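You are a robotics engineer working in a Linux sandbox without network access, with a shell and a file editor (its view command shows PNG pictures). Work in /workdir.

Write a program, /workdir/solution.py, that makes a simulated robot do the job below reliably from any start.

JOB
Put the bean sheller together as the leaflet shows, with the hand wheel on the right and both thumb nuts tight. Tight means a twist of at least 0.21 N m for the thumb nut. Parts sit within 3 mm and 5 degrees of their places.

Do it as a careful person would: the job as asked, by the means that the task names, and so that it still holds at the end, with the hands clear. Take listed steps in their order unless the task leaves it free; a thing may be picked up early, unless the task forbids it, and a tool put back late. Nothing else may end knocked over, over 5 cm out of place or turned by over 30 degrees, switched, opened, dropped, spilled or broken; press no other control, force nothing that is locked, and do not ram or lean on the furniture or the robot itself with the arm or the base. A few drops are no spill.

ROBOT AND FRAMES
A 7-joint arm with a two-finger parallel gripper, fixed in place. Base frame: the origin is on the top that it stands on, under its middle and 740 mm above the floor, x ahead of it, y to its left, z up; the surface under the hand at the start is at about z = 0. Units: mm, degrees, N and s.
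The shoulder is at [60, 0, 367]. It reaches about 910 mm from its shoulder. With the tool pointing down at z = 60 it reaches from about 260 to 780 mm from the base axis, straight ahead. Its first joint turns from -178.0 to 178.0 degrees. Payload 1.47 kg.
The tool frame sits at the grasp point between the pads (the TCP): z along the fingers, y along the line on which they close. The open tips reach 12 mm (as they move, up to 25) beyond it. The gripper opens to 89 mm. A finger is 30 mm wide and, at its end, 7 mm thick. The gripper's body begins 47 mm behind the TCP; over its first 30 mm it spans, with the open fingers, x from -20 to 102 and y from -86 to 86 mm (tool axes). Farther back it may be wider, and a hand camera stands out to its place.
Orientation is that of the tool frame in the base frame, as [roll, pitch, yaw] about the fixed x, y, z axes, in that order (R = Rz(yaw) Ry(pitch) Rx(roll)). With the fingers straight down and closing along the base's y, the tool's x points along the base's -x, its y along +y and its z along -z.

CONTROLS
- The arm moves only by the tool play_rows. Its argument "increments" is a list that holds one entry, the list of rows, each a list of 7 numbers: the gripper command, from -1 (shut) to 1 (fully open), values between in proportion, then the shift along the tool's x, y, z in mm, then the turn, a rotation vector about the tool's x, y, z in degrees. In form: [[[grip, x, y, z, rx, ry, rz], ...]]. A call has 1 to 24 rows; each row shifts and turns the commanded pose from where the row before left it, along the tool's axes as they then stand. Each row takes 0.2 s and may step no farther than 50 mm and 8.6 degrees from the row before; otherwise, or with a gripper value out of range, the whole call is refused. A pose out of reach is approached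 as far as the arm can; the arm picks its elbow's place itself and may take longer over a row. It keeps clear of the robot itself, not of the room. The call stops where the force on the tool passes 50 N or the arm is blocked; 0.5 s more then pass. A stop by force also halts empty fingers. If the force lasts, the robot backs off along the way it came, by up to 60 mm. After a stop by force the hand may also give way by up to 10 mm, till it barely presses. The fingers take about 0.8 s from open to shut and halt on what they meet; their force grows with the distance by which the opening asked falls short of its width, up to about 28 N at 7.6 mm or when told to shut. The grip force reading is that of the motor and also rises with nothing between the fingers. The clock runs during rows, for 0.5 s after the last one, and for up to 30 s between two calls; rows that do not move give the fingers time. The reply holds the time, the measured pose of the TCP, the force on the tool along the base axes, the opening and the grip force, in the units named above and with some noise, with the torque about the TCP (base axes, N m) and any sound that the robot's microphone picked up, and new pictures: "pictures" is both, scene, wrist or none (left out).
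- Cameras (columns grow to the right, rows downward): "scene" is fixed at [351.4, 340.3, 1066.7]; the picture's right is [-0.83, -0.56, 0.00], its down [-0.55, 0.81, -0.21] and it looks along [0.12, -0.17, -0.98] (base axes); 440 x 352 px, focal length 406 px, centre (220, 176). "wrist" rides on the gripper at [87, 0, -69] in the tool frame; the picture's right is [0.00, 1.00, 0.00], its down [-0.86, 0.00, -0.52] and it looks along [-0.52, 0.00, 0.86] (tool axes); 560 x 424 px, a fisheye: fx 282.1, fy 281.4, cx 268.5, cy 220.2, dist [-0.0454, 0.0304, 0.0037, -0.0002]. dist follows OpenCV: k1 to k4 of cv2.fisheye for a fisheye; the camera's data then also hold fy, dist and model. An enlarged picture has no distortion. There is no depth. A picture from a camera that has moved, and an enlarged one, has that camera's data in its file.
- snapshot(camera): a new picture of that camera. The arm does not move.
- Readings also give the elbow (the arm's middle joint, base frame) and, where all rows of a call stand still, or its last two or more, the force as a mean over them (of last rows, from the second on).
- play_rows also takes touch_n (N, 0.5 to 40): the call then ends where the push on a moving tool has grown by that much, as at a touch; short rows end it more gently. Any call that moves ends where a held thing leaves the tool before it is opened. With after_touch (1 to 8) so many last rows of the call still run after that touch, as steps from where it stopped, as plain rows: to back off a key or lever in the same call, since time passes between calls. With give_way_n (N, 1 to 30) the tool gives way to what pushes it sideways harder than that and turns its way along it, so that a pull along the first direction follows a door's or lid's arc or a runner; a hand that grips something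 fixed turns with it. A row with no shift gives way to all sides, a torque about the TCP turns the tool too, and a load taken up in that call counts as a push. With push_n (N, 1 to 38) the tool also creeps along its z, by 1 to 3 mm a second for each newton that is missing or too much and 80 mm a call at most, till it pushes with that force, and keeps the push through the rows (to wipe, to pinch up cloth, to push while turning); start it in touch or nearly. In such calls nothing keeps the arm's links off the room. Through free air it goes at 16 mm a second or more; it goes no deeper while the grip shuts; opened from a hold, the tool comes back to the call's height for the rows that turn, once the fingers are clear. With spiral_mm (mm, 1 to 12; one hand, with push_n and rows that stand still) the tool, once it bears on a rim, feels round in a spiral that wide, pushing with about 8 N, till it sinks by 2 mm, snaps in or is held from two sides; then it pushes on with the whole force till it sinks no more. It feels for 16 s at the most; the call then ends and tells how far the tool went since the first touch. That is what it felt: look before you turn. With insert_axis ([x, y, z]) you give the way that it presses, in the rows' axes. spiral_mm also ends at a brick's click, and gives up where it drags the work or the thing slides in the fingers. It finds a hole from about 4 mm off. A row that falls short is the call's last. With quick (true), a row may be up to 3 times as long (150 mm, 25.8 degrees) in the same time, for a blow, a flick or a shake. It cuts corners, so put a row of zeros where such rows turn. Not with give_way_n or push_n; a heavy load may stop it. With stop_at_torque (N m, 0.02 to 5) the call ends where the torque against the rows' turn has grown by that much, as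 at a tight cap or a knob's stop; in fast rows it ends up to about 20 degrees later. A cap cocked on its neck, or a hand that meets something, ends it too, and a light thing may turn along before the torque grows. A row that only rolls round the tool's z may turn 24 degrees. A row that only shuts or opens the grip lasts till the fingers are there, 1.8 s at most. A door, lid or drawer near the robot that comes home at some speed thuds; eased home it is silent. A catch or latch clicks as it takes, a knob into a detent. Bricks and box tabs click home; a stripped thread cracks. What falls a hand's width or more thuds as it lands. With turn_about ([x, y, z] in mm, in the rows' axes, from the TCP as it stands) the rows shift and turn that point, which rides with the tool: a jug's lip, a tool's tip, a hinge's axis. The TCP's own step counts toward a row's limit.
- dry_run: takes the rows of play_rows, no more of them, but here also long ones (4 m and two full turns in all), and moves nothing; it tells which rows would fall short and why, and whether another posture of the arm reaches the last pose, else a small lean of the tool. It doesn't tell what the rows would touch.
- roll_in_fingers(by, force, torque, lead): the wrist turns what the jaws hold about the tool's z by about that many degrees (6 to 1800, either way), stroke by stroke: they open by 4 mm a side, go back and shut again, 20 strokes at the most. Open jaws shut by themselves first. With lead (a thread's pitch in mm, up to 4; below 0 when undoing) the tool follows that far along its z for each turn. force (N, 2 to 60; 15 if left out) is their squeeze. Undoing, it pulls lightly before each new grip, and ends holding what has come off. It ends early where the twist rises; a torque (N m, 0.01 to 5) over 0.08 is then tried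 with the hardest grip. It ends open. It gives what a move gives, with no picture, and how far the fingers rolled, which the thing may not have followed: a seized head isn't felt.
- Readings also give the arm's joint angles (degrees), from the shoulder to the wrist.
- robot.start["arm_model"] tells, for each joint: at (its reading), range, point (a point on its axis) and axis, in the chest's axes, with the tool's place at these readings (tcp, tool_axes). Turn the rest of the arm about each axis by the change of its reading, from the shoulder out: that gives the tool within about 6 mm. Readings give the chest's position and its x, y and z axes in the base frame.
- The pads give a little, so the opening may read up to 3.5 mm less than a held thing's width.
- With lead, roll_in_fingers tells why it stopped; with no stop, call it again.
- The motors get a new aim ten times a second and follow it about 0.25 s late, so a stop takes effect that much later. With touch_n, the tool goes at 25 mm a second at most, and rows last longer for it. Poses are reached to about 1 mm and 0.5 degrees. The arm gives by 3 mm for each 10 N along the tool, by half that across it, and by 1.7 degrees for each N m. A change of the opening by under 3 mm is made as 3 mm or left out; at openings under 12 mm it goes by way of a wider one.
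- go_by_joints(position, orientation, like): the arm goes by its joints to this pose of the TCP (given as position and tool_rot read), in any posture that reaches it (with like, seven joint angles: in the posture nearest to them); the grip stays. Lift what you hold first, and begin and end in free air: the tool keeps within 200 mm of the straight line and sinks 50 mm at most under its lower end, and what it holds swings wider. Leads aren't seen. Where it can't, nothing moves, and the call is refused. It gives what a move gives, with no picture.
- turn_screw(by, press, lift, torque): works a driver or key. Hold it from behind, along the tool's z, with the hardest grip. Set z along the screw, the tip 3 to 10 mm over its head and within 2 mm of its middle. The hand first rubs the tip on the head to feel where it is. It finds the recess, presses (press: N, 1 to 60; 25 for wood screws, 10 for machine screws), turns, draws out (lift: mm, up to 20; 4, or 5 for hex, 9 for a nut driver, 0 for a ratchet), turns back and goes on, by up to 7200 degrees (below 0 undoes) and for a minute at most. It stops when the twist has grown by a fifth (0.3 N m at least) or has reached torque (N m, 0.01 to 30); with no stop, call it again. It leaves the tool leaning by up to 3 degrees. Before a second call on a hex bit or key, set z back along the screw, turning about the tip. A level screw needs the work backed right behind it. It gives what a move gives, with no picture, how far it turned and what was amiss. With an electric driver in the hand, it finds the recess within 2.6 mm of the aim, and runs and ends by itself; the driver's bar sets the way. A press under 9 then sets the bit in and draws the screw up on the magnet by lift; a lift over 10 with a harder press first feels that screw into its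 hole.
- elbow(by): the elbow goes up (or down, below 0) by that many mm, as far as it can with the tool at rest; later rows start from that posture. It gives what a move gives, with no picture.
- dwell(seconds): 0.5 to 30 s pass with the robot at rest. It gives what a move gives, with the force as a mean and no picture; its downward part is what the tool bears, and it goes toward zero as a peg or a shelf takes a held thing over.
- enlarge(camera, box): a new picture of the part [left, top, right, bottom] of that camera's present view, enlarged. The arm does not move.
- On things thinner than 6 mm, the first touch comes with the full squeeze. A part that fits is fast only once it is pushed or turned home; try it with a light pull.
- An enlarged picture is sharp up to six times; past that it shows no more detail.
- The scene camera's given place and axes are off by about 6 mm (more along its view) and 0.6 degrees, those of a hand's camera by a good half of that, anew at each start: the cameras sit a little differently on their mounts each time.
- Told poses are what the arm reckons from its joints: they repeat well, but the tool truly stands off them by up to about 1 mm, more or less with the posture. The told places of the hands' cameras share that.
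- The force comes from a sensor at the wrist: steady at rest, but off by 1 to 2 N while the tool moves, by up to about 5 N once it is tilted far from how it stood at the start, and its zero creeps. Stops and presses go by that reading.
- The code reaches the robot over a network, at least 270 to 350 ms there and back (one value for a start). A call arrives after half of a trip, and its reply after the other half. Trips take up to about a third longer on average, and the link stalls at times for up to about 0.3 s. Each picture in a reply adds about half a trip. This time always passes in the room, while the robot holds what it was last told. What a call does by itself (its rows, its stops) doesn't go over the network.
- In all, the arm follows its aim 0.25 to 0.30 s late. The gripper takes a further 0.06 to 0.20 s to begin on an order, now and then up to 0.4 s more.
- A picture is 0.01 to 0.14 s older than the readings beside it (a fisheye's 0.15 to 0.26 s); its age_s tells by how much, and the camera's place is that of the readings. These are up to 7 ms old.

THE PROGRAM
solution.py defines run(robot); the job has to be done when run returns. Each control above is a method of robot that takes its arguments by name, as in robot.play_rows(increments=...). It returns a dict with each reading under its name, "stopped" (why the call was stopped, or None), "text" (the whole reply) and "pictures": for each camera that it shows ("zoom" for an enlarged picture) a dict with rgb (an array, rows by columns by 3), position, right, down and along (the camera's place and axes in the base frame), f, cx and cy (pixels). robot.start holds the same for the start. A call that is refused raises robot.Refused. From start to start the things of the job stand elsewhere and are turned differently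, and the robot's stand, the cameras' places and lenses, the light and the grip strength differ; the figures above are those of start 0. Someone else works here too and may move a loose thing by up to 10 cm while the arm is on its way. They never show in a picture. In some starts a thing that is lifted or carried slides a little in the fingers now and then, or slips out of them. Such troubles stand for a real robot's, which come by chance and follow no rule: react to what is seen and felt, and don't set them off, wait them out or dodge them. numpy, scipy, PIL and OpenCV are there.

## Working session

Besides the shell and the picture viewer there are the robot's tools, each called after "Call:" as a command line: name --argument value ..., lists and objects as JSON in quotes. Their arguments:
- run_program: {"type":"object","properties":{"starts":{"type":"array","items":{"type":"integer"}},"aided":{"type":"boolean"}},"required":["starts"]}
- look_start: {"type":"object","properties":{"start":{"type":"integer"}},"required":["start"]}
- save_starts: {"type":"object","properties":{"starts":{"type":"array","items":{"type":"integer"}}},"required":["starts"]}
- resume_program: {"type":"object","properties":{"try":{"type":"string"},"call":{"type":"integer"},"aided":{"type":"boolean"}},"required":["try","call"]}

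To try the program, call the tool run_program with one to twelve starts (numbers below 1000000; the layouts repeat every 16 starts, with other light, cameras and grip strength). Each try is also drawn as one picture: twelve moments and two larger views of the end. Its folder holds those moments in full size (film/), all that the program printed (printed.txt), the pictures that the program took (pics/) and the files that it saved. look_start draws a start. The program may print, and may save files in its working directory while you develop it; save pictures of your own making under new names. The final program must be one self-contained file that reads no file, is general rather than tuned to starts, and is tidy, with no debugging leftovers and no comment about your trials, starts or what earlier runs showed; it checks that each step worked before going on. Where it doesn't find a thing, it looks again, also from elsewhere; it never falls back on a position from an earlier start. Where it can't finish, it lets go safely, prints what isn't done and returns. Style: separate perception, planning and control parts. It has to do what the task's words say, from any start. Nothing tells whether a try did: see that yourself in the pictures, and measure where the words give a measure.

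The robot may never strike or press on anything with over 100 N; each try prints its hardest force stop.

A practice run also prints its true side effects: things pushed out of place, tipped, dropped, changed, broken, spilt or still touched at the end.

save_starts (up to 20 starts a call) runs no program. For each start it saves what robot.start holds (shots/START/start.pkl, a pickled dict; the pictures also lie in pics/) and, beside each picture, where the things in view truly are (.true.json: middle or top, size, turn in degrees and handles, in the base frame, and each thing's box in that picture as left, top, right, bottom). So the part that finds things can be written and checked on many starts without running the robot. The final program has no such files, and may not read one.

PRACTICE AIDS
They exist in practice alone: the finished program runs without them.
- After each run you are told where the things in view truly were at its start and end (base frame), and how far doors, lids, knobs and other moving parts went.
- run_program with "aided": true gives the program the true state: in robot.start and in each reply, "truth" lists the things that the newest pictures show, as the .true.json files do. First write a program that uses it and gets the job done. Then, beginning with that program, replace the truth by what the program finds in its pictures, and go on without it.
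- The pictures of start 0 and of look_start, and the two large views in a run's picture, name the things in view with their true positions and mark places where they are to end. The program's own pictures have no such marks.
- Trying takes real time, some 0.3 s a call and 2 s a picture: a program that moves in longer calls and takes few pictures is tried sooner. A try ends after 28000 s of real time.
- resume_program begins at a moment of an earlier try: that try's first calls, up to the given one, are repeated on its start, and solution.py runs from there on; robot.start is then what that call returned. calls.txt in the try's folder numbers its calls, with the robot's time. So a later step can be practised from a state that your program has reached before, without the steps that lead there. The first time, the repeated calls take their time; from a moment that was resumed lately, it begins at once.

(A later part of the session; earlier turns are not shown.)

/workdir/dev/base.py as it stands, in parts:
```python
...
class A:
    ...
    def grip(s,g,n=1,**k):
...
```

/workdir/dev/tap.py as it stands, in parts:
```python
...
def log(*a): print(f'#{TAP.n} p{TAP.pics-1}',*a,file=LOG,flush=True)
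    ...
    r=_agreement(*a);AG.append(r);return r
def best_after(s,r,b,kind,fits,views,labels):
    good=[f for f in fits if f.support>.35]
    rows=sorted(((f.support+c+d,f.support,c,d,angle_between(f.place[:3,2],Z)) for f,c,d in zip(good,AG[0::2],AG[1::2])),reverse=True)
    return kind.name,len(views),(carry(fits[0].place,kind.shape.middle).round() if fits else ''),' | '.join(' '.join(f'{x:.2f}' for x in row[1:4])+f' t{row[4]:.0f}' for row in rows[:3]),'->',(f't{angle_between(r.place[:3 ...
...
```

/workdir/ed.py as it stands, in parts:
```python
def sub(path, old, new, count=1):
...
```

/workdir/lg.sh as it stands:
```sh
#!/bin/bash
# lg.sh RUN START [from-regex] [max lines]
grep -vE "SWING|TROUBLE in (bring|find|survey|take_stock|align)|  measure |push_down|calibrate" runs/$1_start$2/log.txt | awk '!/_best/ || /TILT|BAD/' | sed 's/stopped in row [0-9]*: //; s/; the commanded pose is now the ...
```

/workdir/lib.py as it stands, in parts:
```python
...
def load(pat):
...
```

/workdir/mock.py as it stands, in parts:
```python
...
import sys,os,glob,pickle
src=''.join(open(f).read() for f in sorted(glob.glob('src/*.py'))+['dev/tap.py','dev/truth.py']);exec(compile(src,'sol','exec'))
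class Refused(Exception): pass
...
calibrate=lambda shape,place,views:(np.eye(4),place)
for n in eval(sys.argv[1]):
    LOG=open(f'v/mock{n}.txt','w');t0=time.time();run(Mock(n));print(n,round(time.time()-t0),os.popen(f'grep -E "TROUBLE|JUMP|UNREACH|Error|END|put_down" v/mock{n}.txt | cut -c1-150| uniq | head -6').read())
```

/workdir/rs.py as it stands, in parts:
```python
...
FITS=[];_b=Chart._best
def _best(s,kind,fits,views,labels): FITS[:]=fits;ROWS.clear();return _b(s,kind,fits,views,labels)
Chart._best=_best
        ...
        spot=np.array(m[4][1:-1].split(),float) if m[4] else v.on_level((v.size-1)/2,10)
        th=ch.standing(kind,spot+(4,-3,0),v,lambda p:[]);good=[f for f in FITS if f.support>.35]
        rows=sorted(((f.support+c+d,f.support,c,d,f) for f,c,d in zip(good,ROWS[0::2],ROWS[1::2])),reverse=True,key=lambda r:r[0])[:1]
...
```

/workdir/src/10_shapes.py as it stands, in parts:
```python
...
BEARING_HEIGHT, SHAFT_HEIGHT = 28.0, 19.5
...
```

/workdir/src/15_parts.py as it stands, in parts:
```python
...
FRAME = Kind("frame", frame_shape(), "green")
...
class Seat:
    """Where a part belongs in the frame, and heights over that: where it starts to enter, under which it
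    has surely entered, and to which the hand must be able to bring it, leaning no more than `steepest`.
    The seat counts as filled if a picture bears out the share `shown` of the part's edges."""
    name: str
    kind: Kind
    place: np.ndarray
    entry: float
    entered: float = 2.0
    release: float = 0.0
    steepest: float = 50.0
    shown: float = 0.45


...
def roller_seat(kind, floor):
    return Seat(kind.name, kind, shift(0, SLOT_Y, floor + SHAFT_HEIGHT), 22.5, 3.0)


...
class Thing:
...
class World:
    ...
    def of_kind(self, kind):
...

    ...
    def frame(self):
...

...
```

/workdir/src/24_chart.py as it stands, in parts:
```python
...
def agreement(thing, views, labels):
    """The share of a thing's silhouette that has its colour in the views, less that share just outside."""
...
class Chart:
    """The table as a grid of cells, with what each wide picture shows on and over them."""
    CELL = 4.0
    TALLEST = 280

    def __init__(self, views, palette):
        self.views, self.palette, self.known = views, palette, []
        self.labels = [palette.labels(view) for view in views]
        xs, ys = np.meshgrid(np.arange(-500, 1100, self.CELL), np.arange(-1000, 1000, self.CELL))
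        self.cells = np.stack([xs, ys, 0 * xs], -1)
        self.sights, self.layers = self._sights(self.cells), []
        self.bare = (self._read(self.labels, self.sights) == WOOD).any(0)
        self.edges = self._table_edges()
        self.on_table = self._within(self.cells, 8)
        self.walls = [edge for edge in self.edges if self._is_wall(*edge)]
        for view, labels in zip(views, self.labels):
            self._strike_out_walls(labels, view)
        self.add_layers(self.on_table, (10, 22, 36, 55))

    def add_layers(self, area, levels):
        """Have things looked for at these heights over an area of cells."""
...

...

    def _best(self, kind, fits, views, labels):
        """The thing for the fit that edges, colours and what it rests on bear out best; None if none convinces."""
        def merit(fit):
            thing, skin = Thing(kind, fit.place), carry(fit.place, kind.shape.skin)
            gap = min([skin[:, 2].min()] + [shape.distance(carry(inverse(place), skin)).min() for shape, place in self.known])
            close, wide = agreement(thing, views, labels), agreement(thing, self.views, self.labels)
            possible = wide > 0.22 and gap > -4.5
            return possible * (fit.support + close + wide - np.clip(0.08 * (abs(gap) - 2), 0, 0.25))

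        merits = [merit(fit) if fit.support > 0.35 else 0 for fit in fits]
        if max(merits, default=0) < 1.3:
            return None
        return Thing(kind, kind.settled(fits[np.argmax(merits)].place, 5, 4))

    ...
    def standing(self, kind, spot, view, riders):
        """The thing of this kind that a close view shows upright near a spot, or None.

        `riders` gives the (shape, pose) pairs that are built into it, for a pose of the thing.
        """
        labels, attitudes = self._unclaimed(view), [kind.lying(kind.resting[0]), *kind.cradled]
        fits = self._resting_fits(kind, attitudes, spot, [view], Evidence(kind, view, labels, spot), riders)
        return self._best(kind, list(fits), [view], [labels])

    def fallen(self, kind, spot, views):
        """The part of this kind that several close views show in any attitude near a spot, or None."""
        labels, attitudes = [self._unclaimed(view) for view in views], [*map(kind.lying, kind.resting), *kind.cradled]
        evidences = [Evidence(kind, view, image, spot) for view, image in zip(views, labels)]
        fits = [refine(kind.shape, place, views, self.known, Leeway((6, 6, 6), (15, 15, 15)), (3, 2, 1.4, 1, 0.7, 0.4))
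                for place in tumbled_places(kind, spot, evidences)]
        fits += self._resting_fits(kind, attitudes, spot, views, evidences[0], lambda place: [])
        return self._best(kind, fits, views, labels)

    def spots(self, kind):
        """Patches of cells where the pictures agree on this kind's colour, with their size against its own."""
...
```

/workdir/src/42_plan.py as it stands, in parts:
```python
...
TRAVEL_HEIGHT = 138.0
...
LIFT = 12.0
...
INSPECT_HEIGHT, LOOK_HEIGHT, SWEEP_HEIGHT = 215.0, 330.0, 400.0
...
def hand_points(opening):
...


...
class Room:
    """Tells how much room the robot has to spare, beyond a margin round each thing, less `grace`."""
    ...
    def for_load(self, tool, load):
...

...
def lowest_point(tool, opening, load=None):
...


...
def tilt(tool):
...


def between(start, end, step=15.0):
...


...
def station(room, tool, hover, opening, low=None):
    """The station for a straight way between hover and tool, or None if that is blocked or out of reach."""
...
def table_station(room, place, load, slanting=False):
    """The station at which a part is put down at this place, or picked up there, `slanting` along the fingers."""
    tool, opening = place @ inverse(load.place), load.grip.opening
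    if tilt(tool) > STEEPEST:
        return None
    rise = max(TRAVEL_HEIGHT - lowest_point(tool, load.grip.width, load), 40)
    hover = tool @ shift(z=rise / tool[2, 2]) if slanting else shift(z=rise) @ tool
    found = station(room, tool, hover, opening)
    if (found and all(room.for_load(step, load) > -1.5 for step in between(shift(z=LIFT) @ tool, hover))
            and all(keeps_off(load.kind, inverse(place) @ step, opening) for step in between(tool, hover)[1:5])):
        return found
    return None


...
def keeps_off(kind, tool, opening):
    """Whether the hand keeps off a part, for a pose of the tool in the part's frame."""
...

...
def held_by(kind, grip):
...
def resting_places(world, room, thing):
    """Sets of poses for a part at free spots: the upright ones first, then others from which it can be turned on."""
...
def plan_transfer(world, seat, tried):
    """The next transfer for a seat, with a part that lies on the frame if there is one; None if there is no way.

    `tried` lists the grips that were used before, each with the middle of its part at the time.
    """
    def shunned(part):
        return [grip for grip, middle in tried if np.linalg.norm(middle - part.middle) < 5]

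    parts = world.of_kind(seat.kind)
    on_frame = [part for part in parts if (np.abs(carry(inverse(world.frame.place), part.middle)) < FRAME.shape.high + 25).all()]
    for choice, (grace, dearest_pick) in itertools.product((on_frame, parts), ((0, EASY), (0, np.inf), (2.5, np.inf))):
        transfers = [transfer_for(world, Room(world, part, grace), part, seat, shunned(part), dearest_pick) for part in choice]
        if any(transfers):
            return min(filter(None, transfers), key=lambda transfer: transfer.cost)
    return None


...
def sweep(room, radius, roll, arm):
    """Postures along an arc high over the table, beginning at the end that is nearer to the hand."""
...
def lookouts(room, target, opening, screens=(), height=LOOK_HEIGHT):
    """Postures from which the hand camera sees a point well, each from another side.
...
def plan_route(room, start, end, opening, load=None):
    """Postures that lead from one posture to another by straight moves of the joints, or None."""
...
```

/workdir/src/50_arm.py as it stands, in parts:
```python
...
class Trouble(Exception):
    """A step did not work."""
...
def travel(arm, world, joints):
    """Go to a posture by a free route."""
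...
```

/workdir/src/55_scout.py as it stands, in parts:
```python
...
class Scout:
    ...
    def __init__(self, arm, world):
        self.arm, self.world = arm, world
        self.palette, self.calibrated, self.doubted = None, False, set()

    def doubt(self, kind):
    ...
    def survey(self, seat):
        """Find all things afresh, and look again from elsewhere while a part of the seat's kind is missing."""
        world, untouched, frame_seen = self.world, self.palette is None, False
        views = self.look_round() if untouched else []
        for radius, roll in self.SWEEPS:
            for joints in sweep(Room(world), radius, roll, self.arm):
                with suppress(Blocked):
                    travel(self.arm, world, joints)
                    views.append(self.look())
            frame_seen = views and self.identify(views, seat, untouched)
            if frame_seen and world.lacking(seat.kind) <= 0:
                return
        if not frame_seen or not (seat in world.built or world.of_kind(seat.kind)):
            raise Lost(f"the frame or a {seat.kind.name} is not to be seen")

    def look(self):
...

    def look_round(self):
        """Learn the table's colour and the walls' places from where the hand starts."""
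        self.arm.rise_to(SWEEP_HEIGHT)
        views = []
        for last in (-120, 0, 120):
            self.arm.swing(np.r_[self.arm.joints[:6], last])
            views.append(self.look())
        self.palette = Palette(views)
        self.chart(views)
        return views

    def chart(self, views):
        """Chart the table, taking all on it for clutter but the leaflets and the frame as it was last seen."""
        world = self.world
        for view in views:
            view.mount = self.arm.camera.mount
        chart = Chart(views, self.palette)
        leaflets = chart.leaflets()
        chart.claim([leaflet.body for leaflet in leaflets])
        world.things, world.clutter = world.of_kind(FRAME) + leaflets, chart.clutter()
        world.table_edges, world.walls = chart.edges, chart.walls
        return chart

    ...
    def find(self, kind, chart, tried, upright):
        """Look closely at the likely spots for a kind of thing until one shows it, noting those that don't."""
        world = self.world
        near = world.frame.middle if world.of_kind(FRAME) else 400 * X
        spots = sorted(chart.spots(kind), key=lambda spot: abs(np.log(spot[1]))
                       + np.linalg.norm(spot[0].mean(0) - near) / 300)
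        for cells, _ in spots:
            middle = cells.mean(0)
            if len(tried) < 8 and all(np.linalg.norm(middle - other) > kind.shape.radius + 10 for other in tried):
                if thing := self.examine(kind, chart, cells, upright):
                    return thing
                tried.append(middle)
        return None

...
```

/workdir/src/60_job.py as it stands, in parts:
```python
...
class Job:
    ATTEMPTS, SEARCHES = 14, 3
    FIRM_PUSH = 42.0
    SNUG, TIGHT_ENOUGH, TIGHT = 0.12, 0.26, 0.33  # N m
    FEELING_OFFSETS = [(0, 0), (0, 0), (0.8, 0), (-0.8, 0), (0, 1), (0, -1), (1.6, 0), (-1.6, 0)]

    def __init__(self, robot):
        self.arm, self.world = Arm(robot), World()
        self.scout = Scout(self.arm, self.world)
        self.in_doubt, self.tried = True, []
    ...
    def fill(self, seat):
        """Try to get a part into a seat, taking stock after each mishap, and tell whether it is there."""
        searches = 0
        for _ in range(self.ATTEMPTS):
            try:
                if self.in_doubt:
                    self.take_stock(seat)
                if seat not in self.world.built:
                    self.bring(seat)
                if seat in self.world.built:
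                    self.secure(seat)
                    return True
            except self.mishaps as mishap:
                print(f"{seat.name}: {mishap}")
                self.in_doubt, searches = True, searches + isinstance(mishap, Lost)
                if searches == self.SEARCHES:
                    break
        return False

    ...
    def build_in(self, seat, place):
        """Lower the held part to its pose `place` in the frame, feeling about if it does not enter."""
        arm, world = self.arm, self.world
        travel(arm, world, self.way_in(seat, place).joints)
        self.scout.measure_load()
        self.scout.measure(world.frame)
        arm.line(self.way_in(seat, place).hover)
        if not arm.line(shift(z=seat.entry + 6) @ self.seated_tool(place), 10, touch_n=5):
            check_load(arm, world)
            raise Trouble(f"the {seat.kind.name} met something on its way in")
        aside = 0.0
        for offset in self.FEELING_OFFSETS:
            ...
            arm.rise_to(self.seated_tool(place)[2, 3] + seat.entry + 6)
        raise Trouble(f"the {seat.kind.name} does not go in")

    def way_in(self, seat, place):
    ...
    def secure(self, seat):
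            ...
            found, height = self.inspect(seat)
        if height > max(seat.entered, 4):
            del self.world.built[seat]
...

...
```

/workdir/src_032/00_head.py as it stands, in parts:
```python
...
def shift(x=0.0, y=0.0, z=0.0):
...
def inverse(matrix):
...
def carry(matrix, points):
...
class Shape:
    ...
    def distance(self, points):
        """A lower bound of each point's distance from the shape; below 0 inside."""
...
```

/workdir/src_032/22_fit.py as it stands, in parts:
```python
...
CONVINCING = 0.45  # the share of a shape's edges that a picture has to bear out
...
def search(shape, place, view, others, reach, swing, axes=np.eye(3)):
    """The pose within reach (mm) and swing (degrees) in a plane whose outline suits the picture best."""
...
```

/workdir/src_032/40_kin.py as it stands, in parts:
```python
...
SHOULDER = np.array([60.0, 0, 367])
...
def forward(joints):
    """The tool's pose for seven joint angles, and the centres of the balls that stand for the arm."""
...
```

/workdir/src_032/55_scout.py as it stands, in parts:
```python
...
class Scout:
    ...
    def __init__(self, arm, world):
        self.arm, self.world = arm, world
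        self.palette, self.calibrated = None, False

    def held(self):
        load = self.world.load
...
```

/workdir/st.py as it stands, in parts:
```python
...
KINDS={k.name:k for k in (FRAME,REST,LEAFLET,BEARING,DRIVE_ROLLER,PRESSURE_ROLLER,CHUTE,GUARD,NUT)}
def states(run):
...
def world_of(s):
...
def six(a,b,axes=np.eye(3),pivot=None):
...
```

```bash
cd /workdir && cat > q5.py <<'E'
import re,glob,numpy as np,collections
D=collections.defaultdict(list)
for f in sorted(glob.glob('runs/03[1-5]_*/log.txt')):
    for l in open(f):
        if m:=re.search(r'_best (\D+) (\d) \[.*?\] (\S+) (\S+) (\S+) t.*-> (t\d+) (\S+) (\S+) (\S+)',l):
            try: ok=max(abs(float(m[7])),abs(float(m[8])))<15
            except ValueError: ok=True
            D[m[1],int(m[2])>1,ok].append((float(m[3]),float(m[4]),float(m[5])))
for k,v in sorted(D.items()): v=np.array(v);print(k,len(v),'support',np.sort(v[:,0])[:6],'sum',np.sort(v.sum(1))[:4].round(2))
E
python3 q5.py; timeout 500 python3 d1.py 2>&1 | cut -c1-110
```

```text
('bearing', False, True) 136 support [0.58 0.65 0.65 0.65 0.66 0.66] sum [1.79 1.94 1.98 2.05]
('bearing', True, False) 2 support [0.4  0.41] sum [1.64 1.67]
('bearing', True, True) 26 support [0.38 0.66 0.66 0.67 0.68 0.68] sum [1.35 1.37 1.44 1.44]
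('chute', False, True) 34 support [0.57 0.6  0.6  0.63 0.64 0.65] sum [2.4  2.4  2.44 2.44]
('chute', True, True) 10 support [0.57 0.6  0.61 0.62 0.62 0.63] sum [2.12 2.22 2.3  2.3 ]
('drive roller', False, True) 34 support [0.63 0.64 0.64 0.64 0.65 0.65] sum [1.97 2.   2.09 2.1 ]
('drive roller', True, True) 2 support [0.58 0.68] sum [2.1 2.2]
('frame', False, True) 109 support [0.43 0.47 0.48 0.49 0.51 0.52] sum [1.71 1.79 1.79 1.82]
('guard', False, True) 34 support [0.59 0.64 0.65 0.67 0.69 0.69] sum [2.54 2.54 2.57 2.58]
('guard', True, True) 1 support [0.71] sum [2.66]
('pressure roller', False, False) 1 support [0.46] sum [1.32]
('pressure roller', False, True) 33 support [0.69 0.69 0.7  0.7  0.7  0.7 ] sum [2.3  2.3  2.33 2.35]
('pressure roller', True, True) 1 support [0.72] sum [2.42]
('roller rest', False, True) 34 support [0.48 0.49 0.5  0.51 0.53 0.54] sum [1.49 1.61 1.64 1.71]
('thumb nut', False, True) 68 support [0.71 0.73 0.73 0.74 0.75 0.76] sum [1.97 2.07 2.09 2.14]
('thumb nut', True, True) 13 support [0.49 0.52 0.56 0.61 0.65 0.67] sum [1.87 1.94 1.94 1.95]
0 thumb nut 90 5.3s -> t90 d[-0.3  0.2  0.1] low 0.2 || 0.71 0.76 t90 d0.3 | 0.70 0.77 t90 d0.3 | 0.70 0.77 t9
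1 thumb nut 0 2.7s -> t1 d[-0.7  0.3 -0.3] low 118.6 || 0.77 0.91 t1 d0.8 | 0.77 0.91 t1 d0.8 | 0.52 0.91 t179
2 bearing 0 6.1s -> t1 d[-2.4  1.4 -1.2] low 12.7 || 0.62 0.91 t1 d3.0 | 0.60 0.91 t1 d2.9 | 0.47 0.86 t178 d2
3 bearing 90 6.6s -> None || 0.78 0.95 t90 d1.5 | 0.77 0.95 t90 d1.5 | 0.60 0.88 t88 d1.3 | 0.62 0.75 t101 d1.
4 bearing 90 5.9s -> t90 d[-0.7  1.6 -0.4] low 0.0 || 0.64 0.82 t90 d1.9 | 0.64 0.82 t90 d1.9 | 0.64 0.82 t90 
5 bearing 0 7.3s -> t0 d[-0.5  1.9  0. ] low 0.0 || 0.57 0.86 t0 d2.2 | 0.56 0.86 t0 d2.2 | 0.56 0.87 t0 d2.2 
6 pressure roller 126 2.9s -> t12 d[-0.9  0.9  0.2] low 82.9 || 0.69 0.95 t12 d1.3
7 thumb nut 0 4.7s -> t0 d[ 0.2 -0.3  0. ] low 0.0 || 0.74 0.88 t1 d1.1 | 0.74 0.88 t1 d1.1 | 0.72 0.87 t0 d0.
8 thumb nut 180 4.4s -> t180 d[ 0.  -0.5  0. ] low 0.0 || 0.72 0.90 t1 d6.9 | 0.54 0.90 t179 d1.2 | 0.53 0.90 
9 thumb nut 50 3.7s -> t52 d[ 0.6 -1.9  0. ] low 0.1 || 0.68 0.82 t52 d2.0 | 0.49 0.75 t129 d4.5 | 0.43 0.79 t
10 thumb nut 0 2.3s -> t1 d[ 0.6 -1.9 -0. ] low 118.9 || 0.79 0.92 t1 d2.0 | 0.53 0.92 t179 d6.1 | 0.53 0.92 t
11 bearing 90 5.2s -> t92 d[ 0.3 -2.3  1.8] low 1.2 || 0.61 0.92 t92 d2.9 | 0.49 0.91 t88 d2.6 | 0.49 0.91 t88
12 bearing 0 5.9s -> t0 d[ 1.5 -0.2  0. ] low 0.0 || 0.77 0.91 t0 d1.8 | 0.76 0.91 t0 d1.7 | 0.45 0.73 t103 d1
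13 bearing 90 5.8s -> t90 d[ 1.9 -0.6 -0.4] low 0.0 || 0.73 0.94 t90 d2.0 | 0.73 0.94 t90 d2.0 | 0.73 0.94 t90
14 chute 79 4.6s -> t79 d[ 1.1 -0.6 -0.3] low 0.0 || 0.60 0.92 t78 d1.4 | 0.59 0.92 t79 d1.4 | 0.41 0.88 t78 d
15 pressure roller 97 2.0s -> t8 d[ 0.7 -1.4  0.6] low 0.4 || 0.72 0.92 t8 d1.7 | 0.71 0.92 t4 d1.6 | 0.57 0.9
16 bearing 0 5.4s -> t0 d[0.  0.7 0. ] low -0.0 || 0.63 0.87 t0 d1.7 | 0.63 0.87 t0 d1.5 | 0.44 0.72 t163 d2.9
17 thumb nut 0 3.4s -> t0 d[0.5 0.5 0. ] low -0.0 || 0.80 0.88 t1 d0.9 | 0.79 0.88 t0 d0.8 | 0.50 0.88 t180 d5
18 drive roller 138 2.5s -> t8 d[ 0.9 -0.9 -0.4] low 0.0 || 0.58 0.84 t9 d1.8 | 0.58 0.84 t8 d1.7 | 0.57 0.85 
```

```bash
cd /workdir && ./lg.sh 035 212 "SEAT chute" 200 170 | grep -vE "sink_to" | sed -n 5,75p | cut -c1-150
```

```text
#1036 p202 survey 1797.7 lacking [] frame 0 0 -0 -0 0 kept 4 clutter 104 163
#1047 p204 pick [646 300 37.] lean 0 tilt 0 cost 0.0 spare 25 w 60.2 60.1 [27 44 0 72 0 64 -58.]
#1049 p205 measure_load [-0.9 -0.2 0.4 0.3 -0.7 0.2] [0.52, 0.51, 0.52]
#1054 p206 measure_load [0.4 0.1 -1.5 -0.5 0.6 -0.1] [0.54, 0.54, 0.54]
#1059 p208 align [2.7 0.3 -0.3 -0.5 1.8 -0.3] [-0 -0 -0 0 0 0.] 0.6
#1068 p208 lower False [-0.3 -0.2 15 0.1 -0.3 0.1] [0 -0 1.] [19 20 -6 133 8 27 78.]
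#1071 p209 align [0.5 0.4 -0.2 -0.2 0.5 0.1] [-0 -0 -0 0 0 0.] 0.54
#1080 p209 lower False [-0.2 0 15.2 0.1 -0.2 -0 ] [0 0 1.] [19 20 -5 133 8 27 77.]
#1083 p210 align [-0.1 -0.4 0.2 -0.1 0.2 0 ] [-0 -0 -0 0 0 0.] 0.52
#1092 p210 lower False [0.5 -0 15 -0.1 -0.3 0 ] [-0 -0 2.] [18 20 -5 134 9 26 76.]
#1095 p211 align [-1.4 0.2 0 -0.2 -2.1 -0.3] [-0 -0 -0 0 0 0.] 0.62
#1108 p211 lower False [0.1 0.6 14.3 0.2 -0 0.3] [1 -1 1.] [21 20 -7 134 6 25 80.]
#1111 p212 align [0.9 -0 -0.2 0.1 1 0.1] [-0 -0 -0 0 0 0.] 0.62
#1129 p212 lower False [0.1 1 2.7 0.3 -0.2 0 ] [-0 -1 1.] [20 22 -6 134 8 24 78.]
#1132 p213 align [-0.7 0.9 0.2 -0.3 -1.5 -0.1] [0.1 0.7 0.1 -0 -0 -0 ] 0.72
#1146 p213 lower False [-1.1 -0.4 15.5 0.1 -0.6 0.1] [0 0 2.] [22 20 -7 133 5 26 81.]
#1149 p214 align [0.3 -0.9 0.2 0.5 1.2 -0.1] [0 -0 -0 0 0 0.] 0.57
#1161 p214 lower False [-0.9 1.1 13.5 0.2 -0.2 -0.1] [1 -0 0.] [20 20 -6 134 7 26 79.]
#1164 p215 align [0.5 -0.2 -0.2 0.1 0.7 0.1] [-0.1 -0.1 0.1 0 -0 -0 ] 0.83
#1184 p215 lower False [0.4 0 14.8 -0 -0.5 -0.3] [-0 0 2.] [20 20 -6 133 8 27 78.]
#1192 p215 put_down [315 178 37.] lean 0 tilt 2
#1225 p225 survey 2054.8 lacking [] frame 1 1 0 -0 0 kept 5 clutter 104 167
#1236 p227 pick [313 176 37.] lean 0 tilt 0 cost 0.0 spare 25 w 60.2 60.1 [35 -21 -0 158 -0 44 -10.]
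#1238 p228 measure_load [-1.5 -0 0.7 0.1 -0.4 0 ] [0.54, 0.53, 0.52]
#1242 p229 measure_load [-0.2 0.3 -1.1 -0.5 0.3 0.2] [0.47, 0.47, 0.5]
#1247 p231 align [2.5 0.4 -0.8 -0.7 1.4 -0.6] [0 0 0 0 0 0.] 0.58
#1257 p231 lower False [-0.5 0.2 15.4 0 -0.2 0.1] [-0 -0 1.] [16 20 -2 133 5 26 80.]
#1260 p232 align [0.5 -0.1 0.3 -0.2 0.7 0.1] [0 0 0 0 0 0.] 0.55
#1269 p232 lower False [0 -0.4 15.1 0.1 -0.6 0.1] [-1 -0 1.] [15 20 -2 133 6 26 79.]
#1272 p233 align [-0.9 0.6 0.1 -0.3 -1.7 -0.2] [0 0 0 0 0 0.] 0.59
#1290 p233 lower False [-0.2 0.7 12.7 0.3 -0 0.4] [0 -1 0.] [17 20 -3 134 3 24 82.]
#1293 p234 align [0.8 -0.8 -0.2 0.5 0.9 -0.1] [0 0 0 0 0 0.] 0.54
#1302 p234 lower False [-0.7 0.1 15.2 -0.2 -0.4 -0 ] [-1 -0 1.] [16 20 -2 133 5 26 80.]
#1305 p235 align [-0.4 -0.2 0 -0.1 -0.1 0 ] [0 0 0 0 0 0.] 0.6
#1312 p235 lower False [-0.1 0.7 2.5 0.1 -0.1 0 ] [-0 -1 1.] [16 22 -2 134 5 24 80.]
#1315 p236 align [0.3 0.3 0.2 0 0.4 -0 ] [-0.2 0.4 0.1 -0 -0 -0 ] 0.69
#1324 p236 lower False [0 0.2 14.7 -0.1 -0.5 0.1] [-0 -0 1.] [16 20 -2 133 5 26 80.]
#1327 p237 align [-0.1 -0 -0.1 -0.2 -0.1 0.1] [0 -0 0 0 0 0.] 0.6
#1341 p237 lower False [0.1 -0.2 15.1 -0.2 -0.3 0 ] [-1 0 1.] [16 20 -2 134 6 26 80.]
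#1344 p238 align [0.4 0.2 -0.2 0.2 0.9 0.3] [0 -0 0 0 0 0.] 0.6
#1364 p238 lower False [-0.2 0.1 14.9 0.1 -0.1 0.2] [-1 -0 1.] [15 20 -2 133 6 26 78.]
#1372 p238 put_down [487 299 37.] lean 0 tilt 3
#1405 p248 survey 2296.4 lacking [] frame 0 1 0 -0 0 kept 5 clutter 104 163
#1416 p250 STOP play_rows the held thing left the tool [1.1, 0.7, -0.7] [485.4, 298.1, 217.8] 0.0
#1416 p250 TROUBLE in pick the chute slipped out of the fingers
#1454 p262 inspect [-2.4 -0.1 -0.9 -0.8 3.3 -0.4] 0.19 []
#1463 p265 _best chute 3 [388 381 17.] 0.60 0.93 0.82 t78 | 0.58 0.92 0.81 t79 | 0.38 0.81 0.81 t78 -> t79 1 1 -8 0 79 TILT {name: feed chute, centre:
#1463 p265 survey 2392.0 lacking [] frame 0 0 0 -0 0 kept 4 clutter 97 170
#1474 p267 pick [388 381 18.] lean 79 tilt 34 cost 3.8 spare 25 w 60.2 60.1 [83 21 -6 121 -41 53 129.]
#1476 p268 measure_load [0.9 -0.1 -1.1 -0.4 -0.2 0.2] [0.64, 0.64, 0.64]
#1481 p269 measure_load [0.5 0.8 0.1 0.1 -0.2 0.2] [0.63, 0.63, 0.63]
#1486 p271 align [0.1 0.5 0.3 -0.1 -0.6 0 ] [-0.1 0.2 0.2 -0 0 0.1] 0.56
#1498 p271 lower True [-0.2 0.1 0.6 0.1 -0.1 0.2] [-0 -0 1.] [37 32 -6 122 -54 52 -34.]
#1503 p273 inspect [0.2 -0.6 0.4 0.3 0.3 0.8] 0.7 [(51.0, 0)]
#1503 p273 SEAT guard 2466.3
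#1515 p275 pick [836 271 19.] lean 0 tilt 30 cost 1.5 spare 25 w 55.8 56.1 [15 45 4 89 9 17 -19.]
#1517 p276 measure_load [-1.1 -0.1 0.6 0.3 -0.2 -0 ] [0.74]
#1522 p277 measure_load [0 -0.5 -0.5 0.1 0.6 -0 ] [0.74]
#1527 p279 align [0.1 -0.2 -0 -0.2 -0 -0 ] [-0.5 0.1 -0.2 -0 0 0 ] 0.85
#1535 p279 lower True [-0.4 -0.1 0.8 -0.1 -0 -0.2] [0 -0 0.] [22 18 -1 129 -45 43 128.]
#1540 p281 inspect [-0.7 -0 0.2 0.2 0.2 -0.4] 0.71 [(119.0, 0)]
#1540 p281 SEAT left thumb nut 2522.2
#1552 p283 pick [536 -90 9.] lean 0 tilt 0 cost 0.4 spare 10 w 27.9 27.9 [-11 15 0 125 -0 40 -55.]
#1554 p284 measure_load [0.9 -0.1 -0.8 0 0.3 0.2] [0.82]
#1558 p285 measure_load [-0.1 -0 -0.1 -0.2 -0.1 0 ] [0.82]
#1563 p287 align [-0.2 0.1 0 0.1 -0 0 ] [-0.3 -0 0.1 -0 -0 0 ] [0.81, 0.87]
#1570 p287 lower True [-0.3 0 6.5 -0.1 -0.1 -0.2] [0 -0 1.] [8 23 0 116 -0 41 -12.]
#1575 p289 inspect [-0.4 -0 6.3 -0.4 0.5 -0.6] 0.83 [(128.0, 0)]
#1627 p289 draw_up 0.36 260
#1629 p289 tighten
#1632 p291 inspect [0.2 -0.2 0.2 -0.8 -0.1 0.1] 0.77 [(122.0, 0)]
```

```bash
cd /workdir && cat > p10.py <<'E'
from st import *
D=pickle.load(open('drops.pkl','rb'));x=D[3];c=np.array(x['truth']['centre']);print(c,[(n,round(KINDS[n].shape.distance(carry(inverse(p),c[None]))[0])) for n,p in x['things']])
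S=states('035_start212')
for name,arg,b,a,r in [s for s in S if s[0]=='put_down' and s[2]['load'] and 655<s[2]['call']<715]:
    w=world_of(b);load=w.load;print('call',b['call'],'load off',six(inverse(load.grip.tool),load.place))
    room=Room(w)
    for rank,goals in enumerate(resting_places(w,room,Thing(load.kind,b['tool']@load.place))):
        tools=[g@inverse(load.place) for g in goals];gaps=[max(2.5-lowest_point(t,load.grip.opening),2) for t in tools]
        ok=[(round(tilt(t)),round(gap)) for t,gap in zip(tools,gaps) if tilt(t)<70]
        print('  ',rank,len(goals),sorted(set(ok)),sum(bool(table_station(room,shift(z=gap)@g,load)) for g,gap in zip(goals,gaps) if gap<9))
E
timeout 500 python3 p10.py
```

```text
[518. 213.  17.] [('frame', 214), ('leaflet', 240), ('guard', 210), ('drive roller', 446), ('pressure roller', 431), ('roller rest', 433), ('bearing', 206), ('bearing', 81), ('thumb nut', 573), ('chute', 4)]
call 662 load off [ 1.2 -0.4 -0.3 -0.3 -0.   0.3]
   0 48 [] 0
   1 74 [(36, 2)] 0
   2 76 [(60, 2)] 21
   3 48 [] 0
call 682 load off [ 0.7 -0.5 -0.2 -0.1 -0.1 -0.8]
   0 48 [] 0
   1 74 [(36, 2)] 0
   2 76 [(60, 2)] 21
   3 48 [] 0
call 702 load off [ 2.  -0.4 -0.6 -0.8  0.7  0.4]
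   0 48 [] 0
   1 74 [(43, 3)] 0
   2 76 [(52, 2)] 30
   3 48 [] 0
```

```bash
cd /workdir && cat > p10.py <<'E'
from st import *
import collections
S=states('035_start212')
for name,arg,b,a,r in [s for s in S if s[0]=='put_down' and s[2]['load'] and 655<s[2]['call']<715]:
    w=world_of(b);load=w.load;room=Room(w);why=collections.Counter()
    goals=list(itertools.islice(resting_places(w,room,Thing(load.kind,b['tool']@load.place)),2))[1]
    for ld in (load,held_by(load.kind,load.grip)):
      for g in goals:
        gap=max(2.5-lowest_point(g@inverse(ld.place),ld.grip.opening),2);place=shift(z=gap)@g;tool=place@inverse(ld.place)
        if tilt(tool)>62: continue
        hover=shift(z=max(TRAVEL_HEIGHT-lowest_point(tool,ld.grip.width,ld),40))@tool
        d=min(ld.kind.shape.distance(carry(inverse(place)@s,hand_points(round(ld.grip.opening)))).min() for s in between(tool,hover)[1:5])
        why[ld is load,bool(station(room,tool,hover,ld.grip.opening)),round(d,1)]+=1
    print(b['call'],why)
E
timeout 500 python3 p10.py
```

```text
662 Counter({(True, True, np.float64(0.4)): 30, (False, True, np.float64(1.2)): 29, (False, False, np.float64(1.2)): 8, (True, False, np.float64(0.4)): 7})
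682 Counter({(True, True, np.float64(0.9)): 30, (False, True, np.float64(1.2)): 29, (False, False, np.float64(1.2)): 8, (True, False, np.float64(0.9)): 7})
702 Counter({(True, True, np.float64(-0.6)): 27, (False, True, np.float64(1.3)): 27, (True, False, np.float64(-0.6)): 10, (False, False, np.float64(1.3)): 10})
```

```bash
cd /workdir && python3 - <<'E'
from ed import *
sub('src/42_plan.py','''    if (found and all(room.for_load(step, load) > -1.5 for step in between(shift(z=LIFT) @ tool, hover))
            and all(keeps_off(load.kind, inverse(place) @ step, opening) for step in between(tool, hover)[1:5])):
''','''    to_part = load.grip.tool @ inverse(tool)
    if (found and all(room.for_load(step, load) > -1.5 for step in between(shift(z=LIFT) @ tool, hover))
            and all(keeps_off(load.kind, to_part @ step, opening) for step in between(tool, hover)[1:5])):
''')
sub('src/42_plan.py','''    `tried` lists the grips that were used before, each with the middle of its part at the time.
    """
    def shunned(part):
        return [grip for grip, middle in tried if np.linalg.norm(middle - part.middle) < 5]
''','''    `tried` lists grips to shun, each with the middle of the part that it was used on, or None for any part.
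    """
    def shunned(part):
        return [grip for grip, middle in tried if middle is None or np.linalg.norm(middle - part.middle) < 5]
''')
sub('src/60_job.py','''        raise Trouble(f"the {seat.kind.name} does not go in")
''','''        self.tried.append((world.load.grip, None))
        raise Trouble(f"the {seat.kind.name} does not go in")
''')
sub('src/60_job.py','ATTEMPTS, SEARCHES = 14, 3','ATTEMPTS, SEARCHES = 20, 3')
sub('src/60_job.py','''                self.in_doubt, searches = True, searches + isinstance(mishap, Lost)
                if searches == self.SEARCHES:
                    break
''','''                self.in_doubt = True
                if not isinstance(mishap, Lost):
                    self.scout.mishap_spots.append(self.arm.tool[:3, 3] * (1, 1, 0))
                elif (searches := searches + 1) == self.SEARCHES:
                    break
''')
sub('src/60_job.py','if height > max(seat.entered, 4):','if height > seat.entered:')
sub('src/15_parts.py','entered: float = 2.0','entered: float = 4.5')
sub('src/15_parts.py','floor + SHAFT_HEIGHT), 22.5, 3.0)','floor + SHAFT_HEIGHT), 22.5)')
sub('src/55_scout.py','''        self.palette, self.calibrated, self.doubted = None, False, set()
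''','''        self.palette, self.calibrated = None, False
        self.doubted, self.mishap_spots = set(), []
''')
between('src/55_scout.py','        views = self.look_round() if untouched else []','            frame_seen = views','''        views = self.look_round() if untouched else []
        for spot in self.mishap_spots[-1:]:
            views += self.look_from(lookouts(Room(world), spot, self.arm.opening, height=SWEEP_HEIGHT)[:3])
        for radius, roll in self.SWEEPS:
            views += self.look_from(sweep(Room(world), radius, roll, self.arm))
''')
sub('src/55_scout.py','''    def look_round(self):''','''    def look_from(self, postures_in_turn):
        """Wide pictures from those of some postures that the arm can get to."""
        views = []
        for joints in postures_in_turn:
            with suppress(Blocked):
                travel(self.arm, self.world, joints)
                views.append(self.look())
        return views

    def look_round(self):''')
between('src/55_scout.py','''        world = self.world
        near = world.frame.middle''','''            middle = cells.mean(0)
            if len(tried)''','''        near = self.world.frame.middle if self.world.of_kind(FRAME) else 400 * X

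        def unlikelihood(spot):
            cells, size = spot
            ways = np.linalg.norm(cells.mean(0) - [near, *self.mishap_spots], axis=1)
            return abs(np.log(size)) + ways[0] / 300 + (ways.min() / 150 if self.mishap_spots else 0)

        for cells, _ in sorted(chart.spots(kind), key=unlikelihood):
''')
sub('src/24_chart.py','''    TALLEST = 280
''','''    TALLEST, FARTHEST = 280, 920
''')
sub('src/24_chart.py','self.add_layers(self.on_table, (10, 22, 36, 55))','self.add_layers(self.on_table & (np.linalg.norm(self.cells - SHOULDER * X, axis=-1) < self.FARTHEST), (10, 22, 36, 55))')
between('src/24_chart.py','    def _best(','        if max(merits','''    def _best(self, kind, fits, views, labels, least_support):
        """The thing for the fit that edges, colours and what it rests on bear out best; None if none convinces."""
        def merit(fit):
            thing, skin = Thing(kind, fit.place), carry(fit.place, kind.shape.skin)
            gaps = np.min([skin[:, 2]] + [shape.distance(carry(inverse(place), skin)) for shape, place in self.known], axis=0)
            close, wide = agreement(thing, views, labels), agreement(thing, self.views, self.labels)
            possible = wide > 0.22 and np.mean(gaps < -2) < 0.2
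            return possible * (fit.support + close + wide - np.clip(0.08 * (abs(gaps.min()) - 2), 0, 0.25))

        merits = [merit(fit) if fit.support > least_support else 0 for fit in fits]
''')
sub('src/24_chart.py','return self._best(kind, list(fits), [view], [labels])','return self._best(kind, list(fits), [view], [labels], 0.35)')
sub('src/24_chart.py','return self._best(kind, fits, views, labels)','return self._best(kind, fits, views, labels, CONVINCING)')
for f in ('w4.py','rs.py','d1.py'):
    s=open(f).read().replace('def _best(s,kind,fits,views,labels)','def _best(s,kind,fits,views,labels,least)').replace('_b(s,kind,fits,views,labels)','_b(s,kind,fits,views,labels,least)').replace('f.support>.35','f.support>(.35 if "rs.py" in sys.argv[0] else .45)');open(f,'w').write(s)
sub('dev/tap.py','def best_after(s,r,b,kind,fits,views,labels):\n    good=[f for f in fits if f.support>.35]','def best_after(s,r,b,kind,fits,views,labels,least):\n    good=[f for f in fits if f.support>least]')
E
grep -n "SHOULDER" src/40_kin.py | head -3; sed -n 1,60p src/55_scout.py; (timeout 400 python3 w4.py 034_start203:3 034_start206:1 035_start214:1 | cut -c1-170) & (timeout 400 python3 mock.py "[5]"; timeout 150 python3 d1.py "[2,3,9,11]" | cut -c1-100); wait
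```

```text
7:SHOULDER = np.array([60.0, 0, 367])
8:JOINT_POINTS = SHOULDER + np.array([(0, 0, 0), (0, 0, 0), (0, 0, 293), (52.5, 0, 293), (-25, 0, 635.5),
15:TOOL_AT_ZERO = pose(SHOULDER + (-101, 0, 882.3), np.diag([-1.0, -1, 1]))


# --------------------------------------------------------------------------
# Control: looking for things and measuring them
# --------------------------------------------------------------------------

class Scout:
    """Takes the pictures that keep the world up to date."""
    KINDS = (GUARD, DRIVE_ROLLER, PRESSURE_ROLLER, REST, BEARING, NUT, CHUTE)
    SWEEPS = ((380, 0), (500, 0), (420, 180))  # the radius of the hand's arc, and the camera's turn

    def __init__(self, arm, world):
        self.arm, self.world = arm, world
        self.palette, self.calibrated = None, False
        self.doubted, self.mishap_spots = set(), []

    def doubt(self, kind):
        """Forget the loose things of a kind, and from now on look for one more of them, in case one is mistaken."""
        self.world.things = [thing for thing in self.world.things if thing.kind is not kind]
        self.doubted.add(kind)

    def held(self):
        load = self.world.load
        return [(load.kind.shape, self.arm.tool @ load.place)] if load else []

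    def survey(self, seat):
        """Find all things afresh, and look again from elsewhere while a part of the seat's kind is missing."""
        world, untouched, frame_seen = self.world, self.palette is None, False
        views = self.look_round() if untouched else []
        for spot in self.mishap_spots[-1:]:
            views += self.look_from(lookouts(Room(world), spot, self.arm.opening, height=SWEEP_HEIGHT)[:3])
        for radius, roll in self.SWEEPS:
            views += self.look_from(sweep(Room(world), radius, roll, self.arm))
            frame_seen = views and self.identify(views, seat, untouched)
            if frame_seen and world.lacking(seat.kind) <= 0:
                return
        if not frame_seen or not (seat in world.built or world.of_kind(seat.kind)):
            raise Lost(f"the frame or a {seat.kind.name} is not to be seen")

    def look(self):
        view = self.arm.look()
        view.hidden_by += self.held()
        return view

    def look_from(self, postures_in_turn):
        """Wide pictures from those of some postures that the arm can get to."""
        views = []
        for joints in postures_in_turn:
            with suppress(Blocked):
                travel(self.arm, self.world, joints)
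                views.append(self.look())
        return views

    def look_round(self):
        """Learn the table's colour and the walls' places from where the hand starts."""
        self.arm.rise_to(SWEEP_HEIGHT)
        views = []
        for last in (-120, 0, 120):
            self.arm.swing(np.r_[self.arm.joints[:6], last])
            views.append(self.look())
The bean sheller is assembled and both thumb nuts are tight.
5 17 #186 p33 JUMP [ -2.  -2.  -1. 158.  10.  45. 126.] [ 86.  -0. -89. 158.  10.  43. 126.]
#197 p34 JUMP [ 88.  19. -86. 157.  35.  50. 106.] [ 56. -13. -62. 158.  -6.  49. 138.]
#619 p98 END 768 cpu 19 MB 117

2 bearing 0 5.9s -> t1 d[-2.3  1.4 -1.2] low 12.7 || 0.62 0.91 t1 d3.0 | 0.62 0.91 t1 d2.9 | 0.47 0.
3 bearing 90 5.0s -> t90 d[-0.   1.  -1.1] low -1.2 || 0.77 0.95 t90 d1.5 | 0.77 0.95 t90 d1.5 | 0.6
9 thumb nut 50 4.2s -> t52 d[ 0.6 -1.9  0. ] low 0.1 || 0.67 0.81 t52 d2.0 | 0.51 0.75 t129 d4.5
11 bearing 90 6.8s -> t92 d[ 0.3 -2.3  1.8] low 1.2 || 0.61 0.92 t92 d2.9 | 0.49 0.91 t88 d2.6 | 0.4
034_start203 3 thumb nut [306. -78.  -5.] [[2.3  0.54 0.91 0.85]] -> None truth []
034_start203 3 thumb nut [ 124. -337.  -12.] [[2.09 0.75 0.85 0.49]] -> (array([ 119., -341.,    9.]), 0) truth [([119.0, -341.0, 9.0], 0)]
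034_start206 1 bearing [323. 225.  18.] [[2.34 0.78 0.94 0.62]] -> (array([319., 223.,  30.]), 78) truth [([319.0, 222.0, 31.0], 78)]
034_start206 1 bearing [331. 215.  62.] [] -> None truth [([319.0, 222.0, 31.0], 78)]
034_start206 1 bearing [393.  34.   0.] [] -> None truth []
034_start206 1 bearing [ 377. -399.   36.] [] -> None truth []
034_start206 1 bearing [ 398. -687.   29.] [] -> None truth []
034_start206 1 bearing [ 387. -401.    0.] [] -> None truth []
034_start206 1 bearing [ 313. -619.  -19.] [] -> None truth []
034_start206 1 bearing [ 321. -547.    1.] [] -> None truth []
035_start214 1 bearing [ 308. -897.   20.] [] -> None truth []
035_start214 1 bearing [ 260. -935.   36.] [] -> None truth []
035_start214 1 bearing [ 296. -849.   92.] [] -> None truth []
035_start214 1 bearing [ 278. -849.   45.] [] -> None truth []
```

```bash
cd /workdir; for r in 031 032 033 034 035; do echo $r first-born $(stat -c %w runs/${r}_*/log.txt | sort | head -1 | cut -c12-19) last-log $(stat -c %y runs/${r}_*/log.txt | sort | tail -1 | cut -c12-19) film-ctime $(stat -c %z runs/${r}_*/film.png | sort | cut -c12-16 | tr '\n' ' '); done; ls -lt --time-style=+%H:%M /tmp/bash_jobs.*/ | awk '{print $6}' | uniq | head -50 | tr '\n' ' '
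```

```text
031 first-born 01:44:19 last-log 02:29:22 film-ctime 02:17 02:18 02:25 02:28 02:28 02:30
032 first-born 03:05:14 last-log 03:43:49 film-ctime 03:38 03:40 03:41 03:42 03:42 03:43 03:43 03:44
033 first-born 04:01:03 last-log 04:38:24 film-ctime 04:25 04:27 04:37 04:39
034 first-born 06:17:46 last-log 08:02:13 film-ctime 06:52 06:52 06:56 06:56 06:59 07:00 07:00 08:04
035 first-born 10:03:07 last-log 11:23:24 film-ctime 10:33 10:41 10:43 10:46 10:46 10:47 10:50 11:25
 13:47 
```

```bash
cd /workdir && cat > p11.py <<'E'
from st import *
for run in sys.argv[1:]:
    for name,arg,b,a,r in [s for s in states(run) if s[0]=='survey'][1:5]:
        w=world_of(b);spot=b['tool'][:3,3]*(1,1,0);t0=time.time();L=lookouts(Room(w),spot,b['opening'],height=SWEEP_HEIGHT)[:3];q=b['joints'];out=[]
        for j in L:
            route=plan_route(Room(w),q,j,b['opening'],w.load);out.append((route and len(route),forward(j)[0][:3,3].round().tolist(),round(j[6])));q=j if route else q
        print(run,spot.round(),out,round(time.time()-t0,1))
E
python3 p11.py 035_start214 035_start212 034_start206 034_start203 035_start208 035_start215; timeout 300 python3 p4.py "bearing,chute" 3 | cut -c1-250
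```

```text
035_start214 [  31. -460.    0.] [(1, [31.0, -460.0, 400.0], 0), (1, [31.0, -460.0, 400.0], 120), (1, [31.0, -460.0, 400.0], -120)] 0.1
035_start214 [ 187. -586.    0.] [(1, [187.0, -586.0, 400.0], 0), (1, [187.0, -586.0, 400.0], 120), (1, [187.0, -586.0, 400.0], -120)] 0.1
035_start212 [572.  92.   0.] [(1, [572.0, 92.0, 400.0], 0), (1, [572.0, 92.0, 400.0], 120), (1, [572.0, 92.0, 400.0], -120)] 0.2
035_start212 [577. 248.   0.] [(1, [577.0, 248.0, 400.0], 0), (1, [577.0, 248.0, 400.0], 120), (1, [577.0, 248.0, 400.0], -120)] 0.1
035_start212 [677.  -5.   0.] [(1, [660.0, -5.0, 400.0], 0), (1, [660.0, -5.0, 400.0], 120), (1, [660.0, -5.0, 400.0], -120)] 0.1
035_start212 [414. 249.   0.] [(1, [414.0, 249.0, 400.0], 0), (1, [414.0, 249.0, 400.0], 120), (1, [414.0, 249.0, 400.0], -120)] 0.1
034_start206 [333. 274.   0.] [(1, [333.0, 274.0, 400.0], 0), (1, [333.0, 274.0, 400.0], 120), (1, [333.0, 274.0, 400.0], -120)] 0.1
034_start206 [419. 242.   0.] [(1, [419.0, 242.0, 400.0], 0), (1, [419.0, 242.0, 400.0], 120), (1, [419.0, 242.0, 400.0], -120)] 0.1
034_start206 [336. 310.   0.] [(1, [336.0, 310.0, 400.0], 0), (1, [336.0, 310.0, 400.0], 120), (1, [336.0, 310.0, 400.0], -120)] 0.1
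034_start206 [312. 214.   0.] [(1, [312.0, 214.0, 400.0], 0), (1, [312.0, 214.0, 400.0], 120), (1, [312.0, 214.0, 400.0], -120)] 0.1
034_start203 [ 131. -243.    0.] [(1, [153.0, -317.0, 400.0], 0), (1, [153.0, -317.0, 400.0], 120), (1, [153.0, -317.0, 400.0], -120)] 0.1
034_start203 [246. 122.   0.] [(1, [336.0, 181.0, 400.0], 0), (1, [336.0, 181.0, 400.0], 120), (1, [336.0, 181.0, 400.0], -120)] 0.1
034_start203 [ 176. -361.    0.] [(1, [176.0, -361.0, 400.0], 0), (1, [176.0, -361.0, 400.0], 120), (1, [176.0, -361.0, 400.0], -120)] 0.1
035_start208 [429. 160.   0.] [(1, [429.0, 160.0, 400.0], 0), (1, [429.0, 160.0, 400.0], 120), (1, [429.0, 160.0, 400.0], -120)] 0.1
035_start215 [ 374. -153.    0.] [(1, [374.0, -153.0, 400.0], 0), (1, [374.0, -153.0, 400.0], 120), (1, [374.0, -153.0, 400.0], -120)] 0.1
bearing lean 68 fit t48 0s
bearing lean 68 pick t16 w19.1 put t52 gap2 drop0 -> lean 0 | fit t10 1s
bearing lean 68 fit t48 0s
bearing lean 90 pick t60 w28 put t37 gap2 drop0 -> lean 68 | fit t48 5s
bearing lean 90 pick t0 w28 put t0 gap2 drop0 -> lean 90 | pick t45 w34.2 put t45 gap2 drop0 -> lean 0 | fit t0 11s
bearing lean 90 pick t0 w34.2 put t0 gap2 drop0 -> lean 90 | pick t37 w34.2 put t52 gap2 drop0 -> lean 0 | fit t10 9s
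bearing lean 180 pick t38 w34.2 put t52 gap2 drop0 -> lean 90 | pick t45 w34.2 put t45 gap2 drop0 -> lean 0 | fit t0 10s
bearing lean 180 pick t52 w34.2 put t38 gap2 drop0 -> lean 90 | pick t0 w28 put t0 gap2 drop0 -> lean 90 | pick t45 w34.2 put t45 gap2 drop0 -> lean 0 | fit t0 22s
bearing lean 180 pick t0 w19.1 put t0 gap2 drop0 -> lean 180 | pick t38 w34.2 put t52 gap2 drop0 -> lean 90 | pick t45 w34.2 put t45 gap2 drop0 -> lean 0 | fit t0 23s
chute lean 79 fit t59 0s
chute lean 79 pick t27 w60.2 put t52 gap2 drop0 -> lean 0 | fit t10 3s
chute lean 79 pick t34 w60.2 put t45 gap2 drop0 -> lean 0 | fit t10 12s
chute lean 88 pick t35 w44.2 put t52 gap2 drop0 -> lean 0 | fit t0 2s
chute lean 88 pick t35 w44.2 put t52 gap2 drop0 -> lean 0 | fit t0 30s
chute lean 88 pick t2 w44.2 put t2 gap2 drop0 -> lean 88 | pick t43 w44.2 put t45 gap2 drop0 -> lean 0 | fit t0 11s
chute lean 180 pick t45 w56 put t56 gap2 drop0 -> lean 79 | pick t34 w60.2 put t45 gap2 drop0 -> lean 0 | fit t10 23s
chute lean 180 pick t45 w44.2 put t47 gap2 drop0 -> lean 88 | pick t43 w44.2 put t45 gap2 drop0 -> lean 0 | fit t0 7s
chute lean 180 pick t45 w56 put t56 gap2 drop0 -> lean 79 | fit t34 6s
```

```bash
cd /workdir && cat > /tmp/m2.py <<'E'
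import re
s=open('/workdir/mock.py').read()
# one slip during the third carry and one missed grip, to run the mishap paths
s=s.replace("for n in eval(","""COUNT=[0];_bi=Job.build_in
def build_in(s,seat,place):
    COUNT[0]+=1
    if COUNT[0] in(2,5): s.world.load=None;raise Trouble('slipped (mock)')
    return _bi(s,seat,place)
Job.build_in=build_in
for n in eval(""")
exec(s)
E
cat dev/truth.py | head -30; timeout 500 python3 /tmp/m2.py "[6]"
```

```text
def thing_of(t):
    k=KN[t['name']];c=t['centre']
    if k is DRIVE_ROLLER: T=PT(t,36)@shift(-8) if c[2]>33 else PT(t)@k.lying(k.resting[0])
    elif k is PRESSURE_ROLLER: T=PT(t,c[2])
    else:
        if t['tilt']>5 or t['foot_top_z'][0]>2: return None
        T=PT(t)
    return Thing(k,T)
def survey(s,needed):
    a,w=s.arm,s.world;tr={};first=not w.things;TAP.tag='survey'
    if first: a.rise_to(400)
    for az in range(-98,71,24):
        q=posture(over_table(az,330,400))
        if first: a.swing(q)
        else: travel(a,w,q)
        a.look()
        for t in TAP.truth:
            if t['name'] in KN: tr[(t['name'],tuple(np.round(np.array(t['centre'])/8)))]=t
    F=[thing_of(t) for t in tr.values() if t['name']=='sheller frame'][-1];things=[]
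    for t in tr.values():
        k=KN[t['name']];c=np.array(t['centre'])
        if any(seat.kind is k and np.linalg.norm(c-carry(F.place@pl,k.shape.middle))<12 for seat,pl in w.built.items()): continue
        if w.load and t['foot_top_z'][0]>200: continue
        th=thing_of(t)
        if th is None:
            log('ODD',t)
            for q in lookouts(Room(w),c,a.opening)[:3]: travel(a,w,q);a.look();a.look_closely(c[None],k.shape.radius+15)
        else:
right lower bearing: slipped (mock)
right lower bearing: the arm has no free way
right lower bearing: the arm has no free way
right lower bearing: the arm has no free way
Not done: right lower bearing, drive roller, left upper bearing, right upper bearing, pressure roller, chute, guard, left thumb nut, right thumb nut
6 2 #114 p22  TROUBLE in bring slipped (mock)
#138 p29  TROUBLE in take_stock the arm has no free way
#162 p36  TROUBLE in take_stock the arm has no free way
#186 p43  TROUBLE in take_stock the arm has no free way
#188 p43 END 248 cpu 3 MB 116
```

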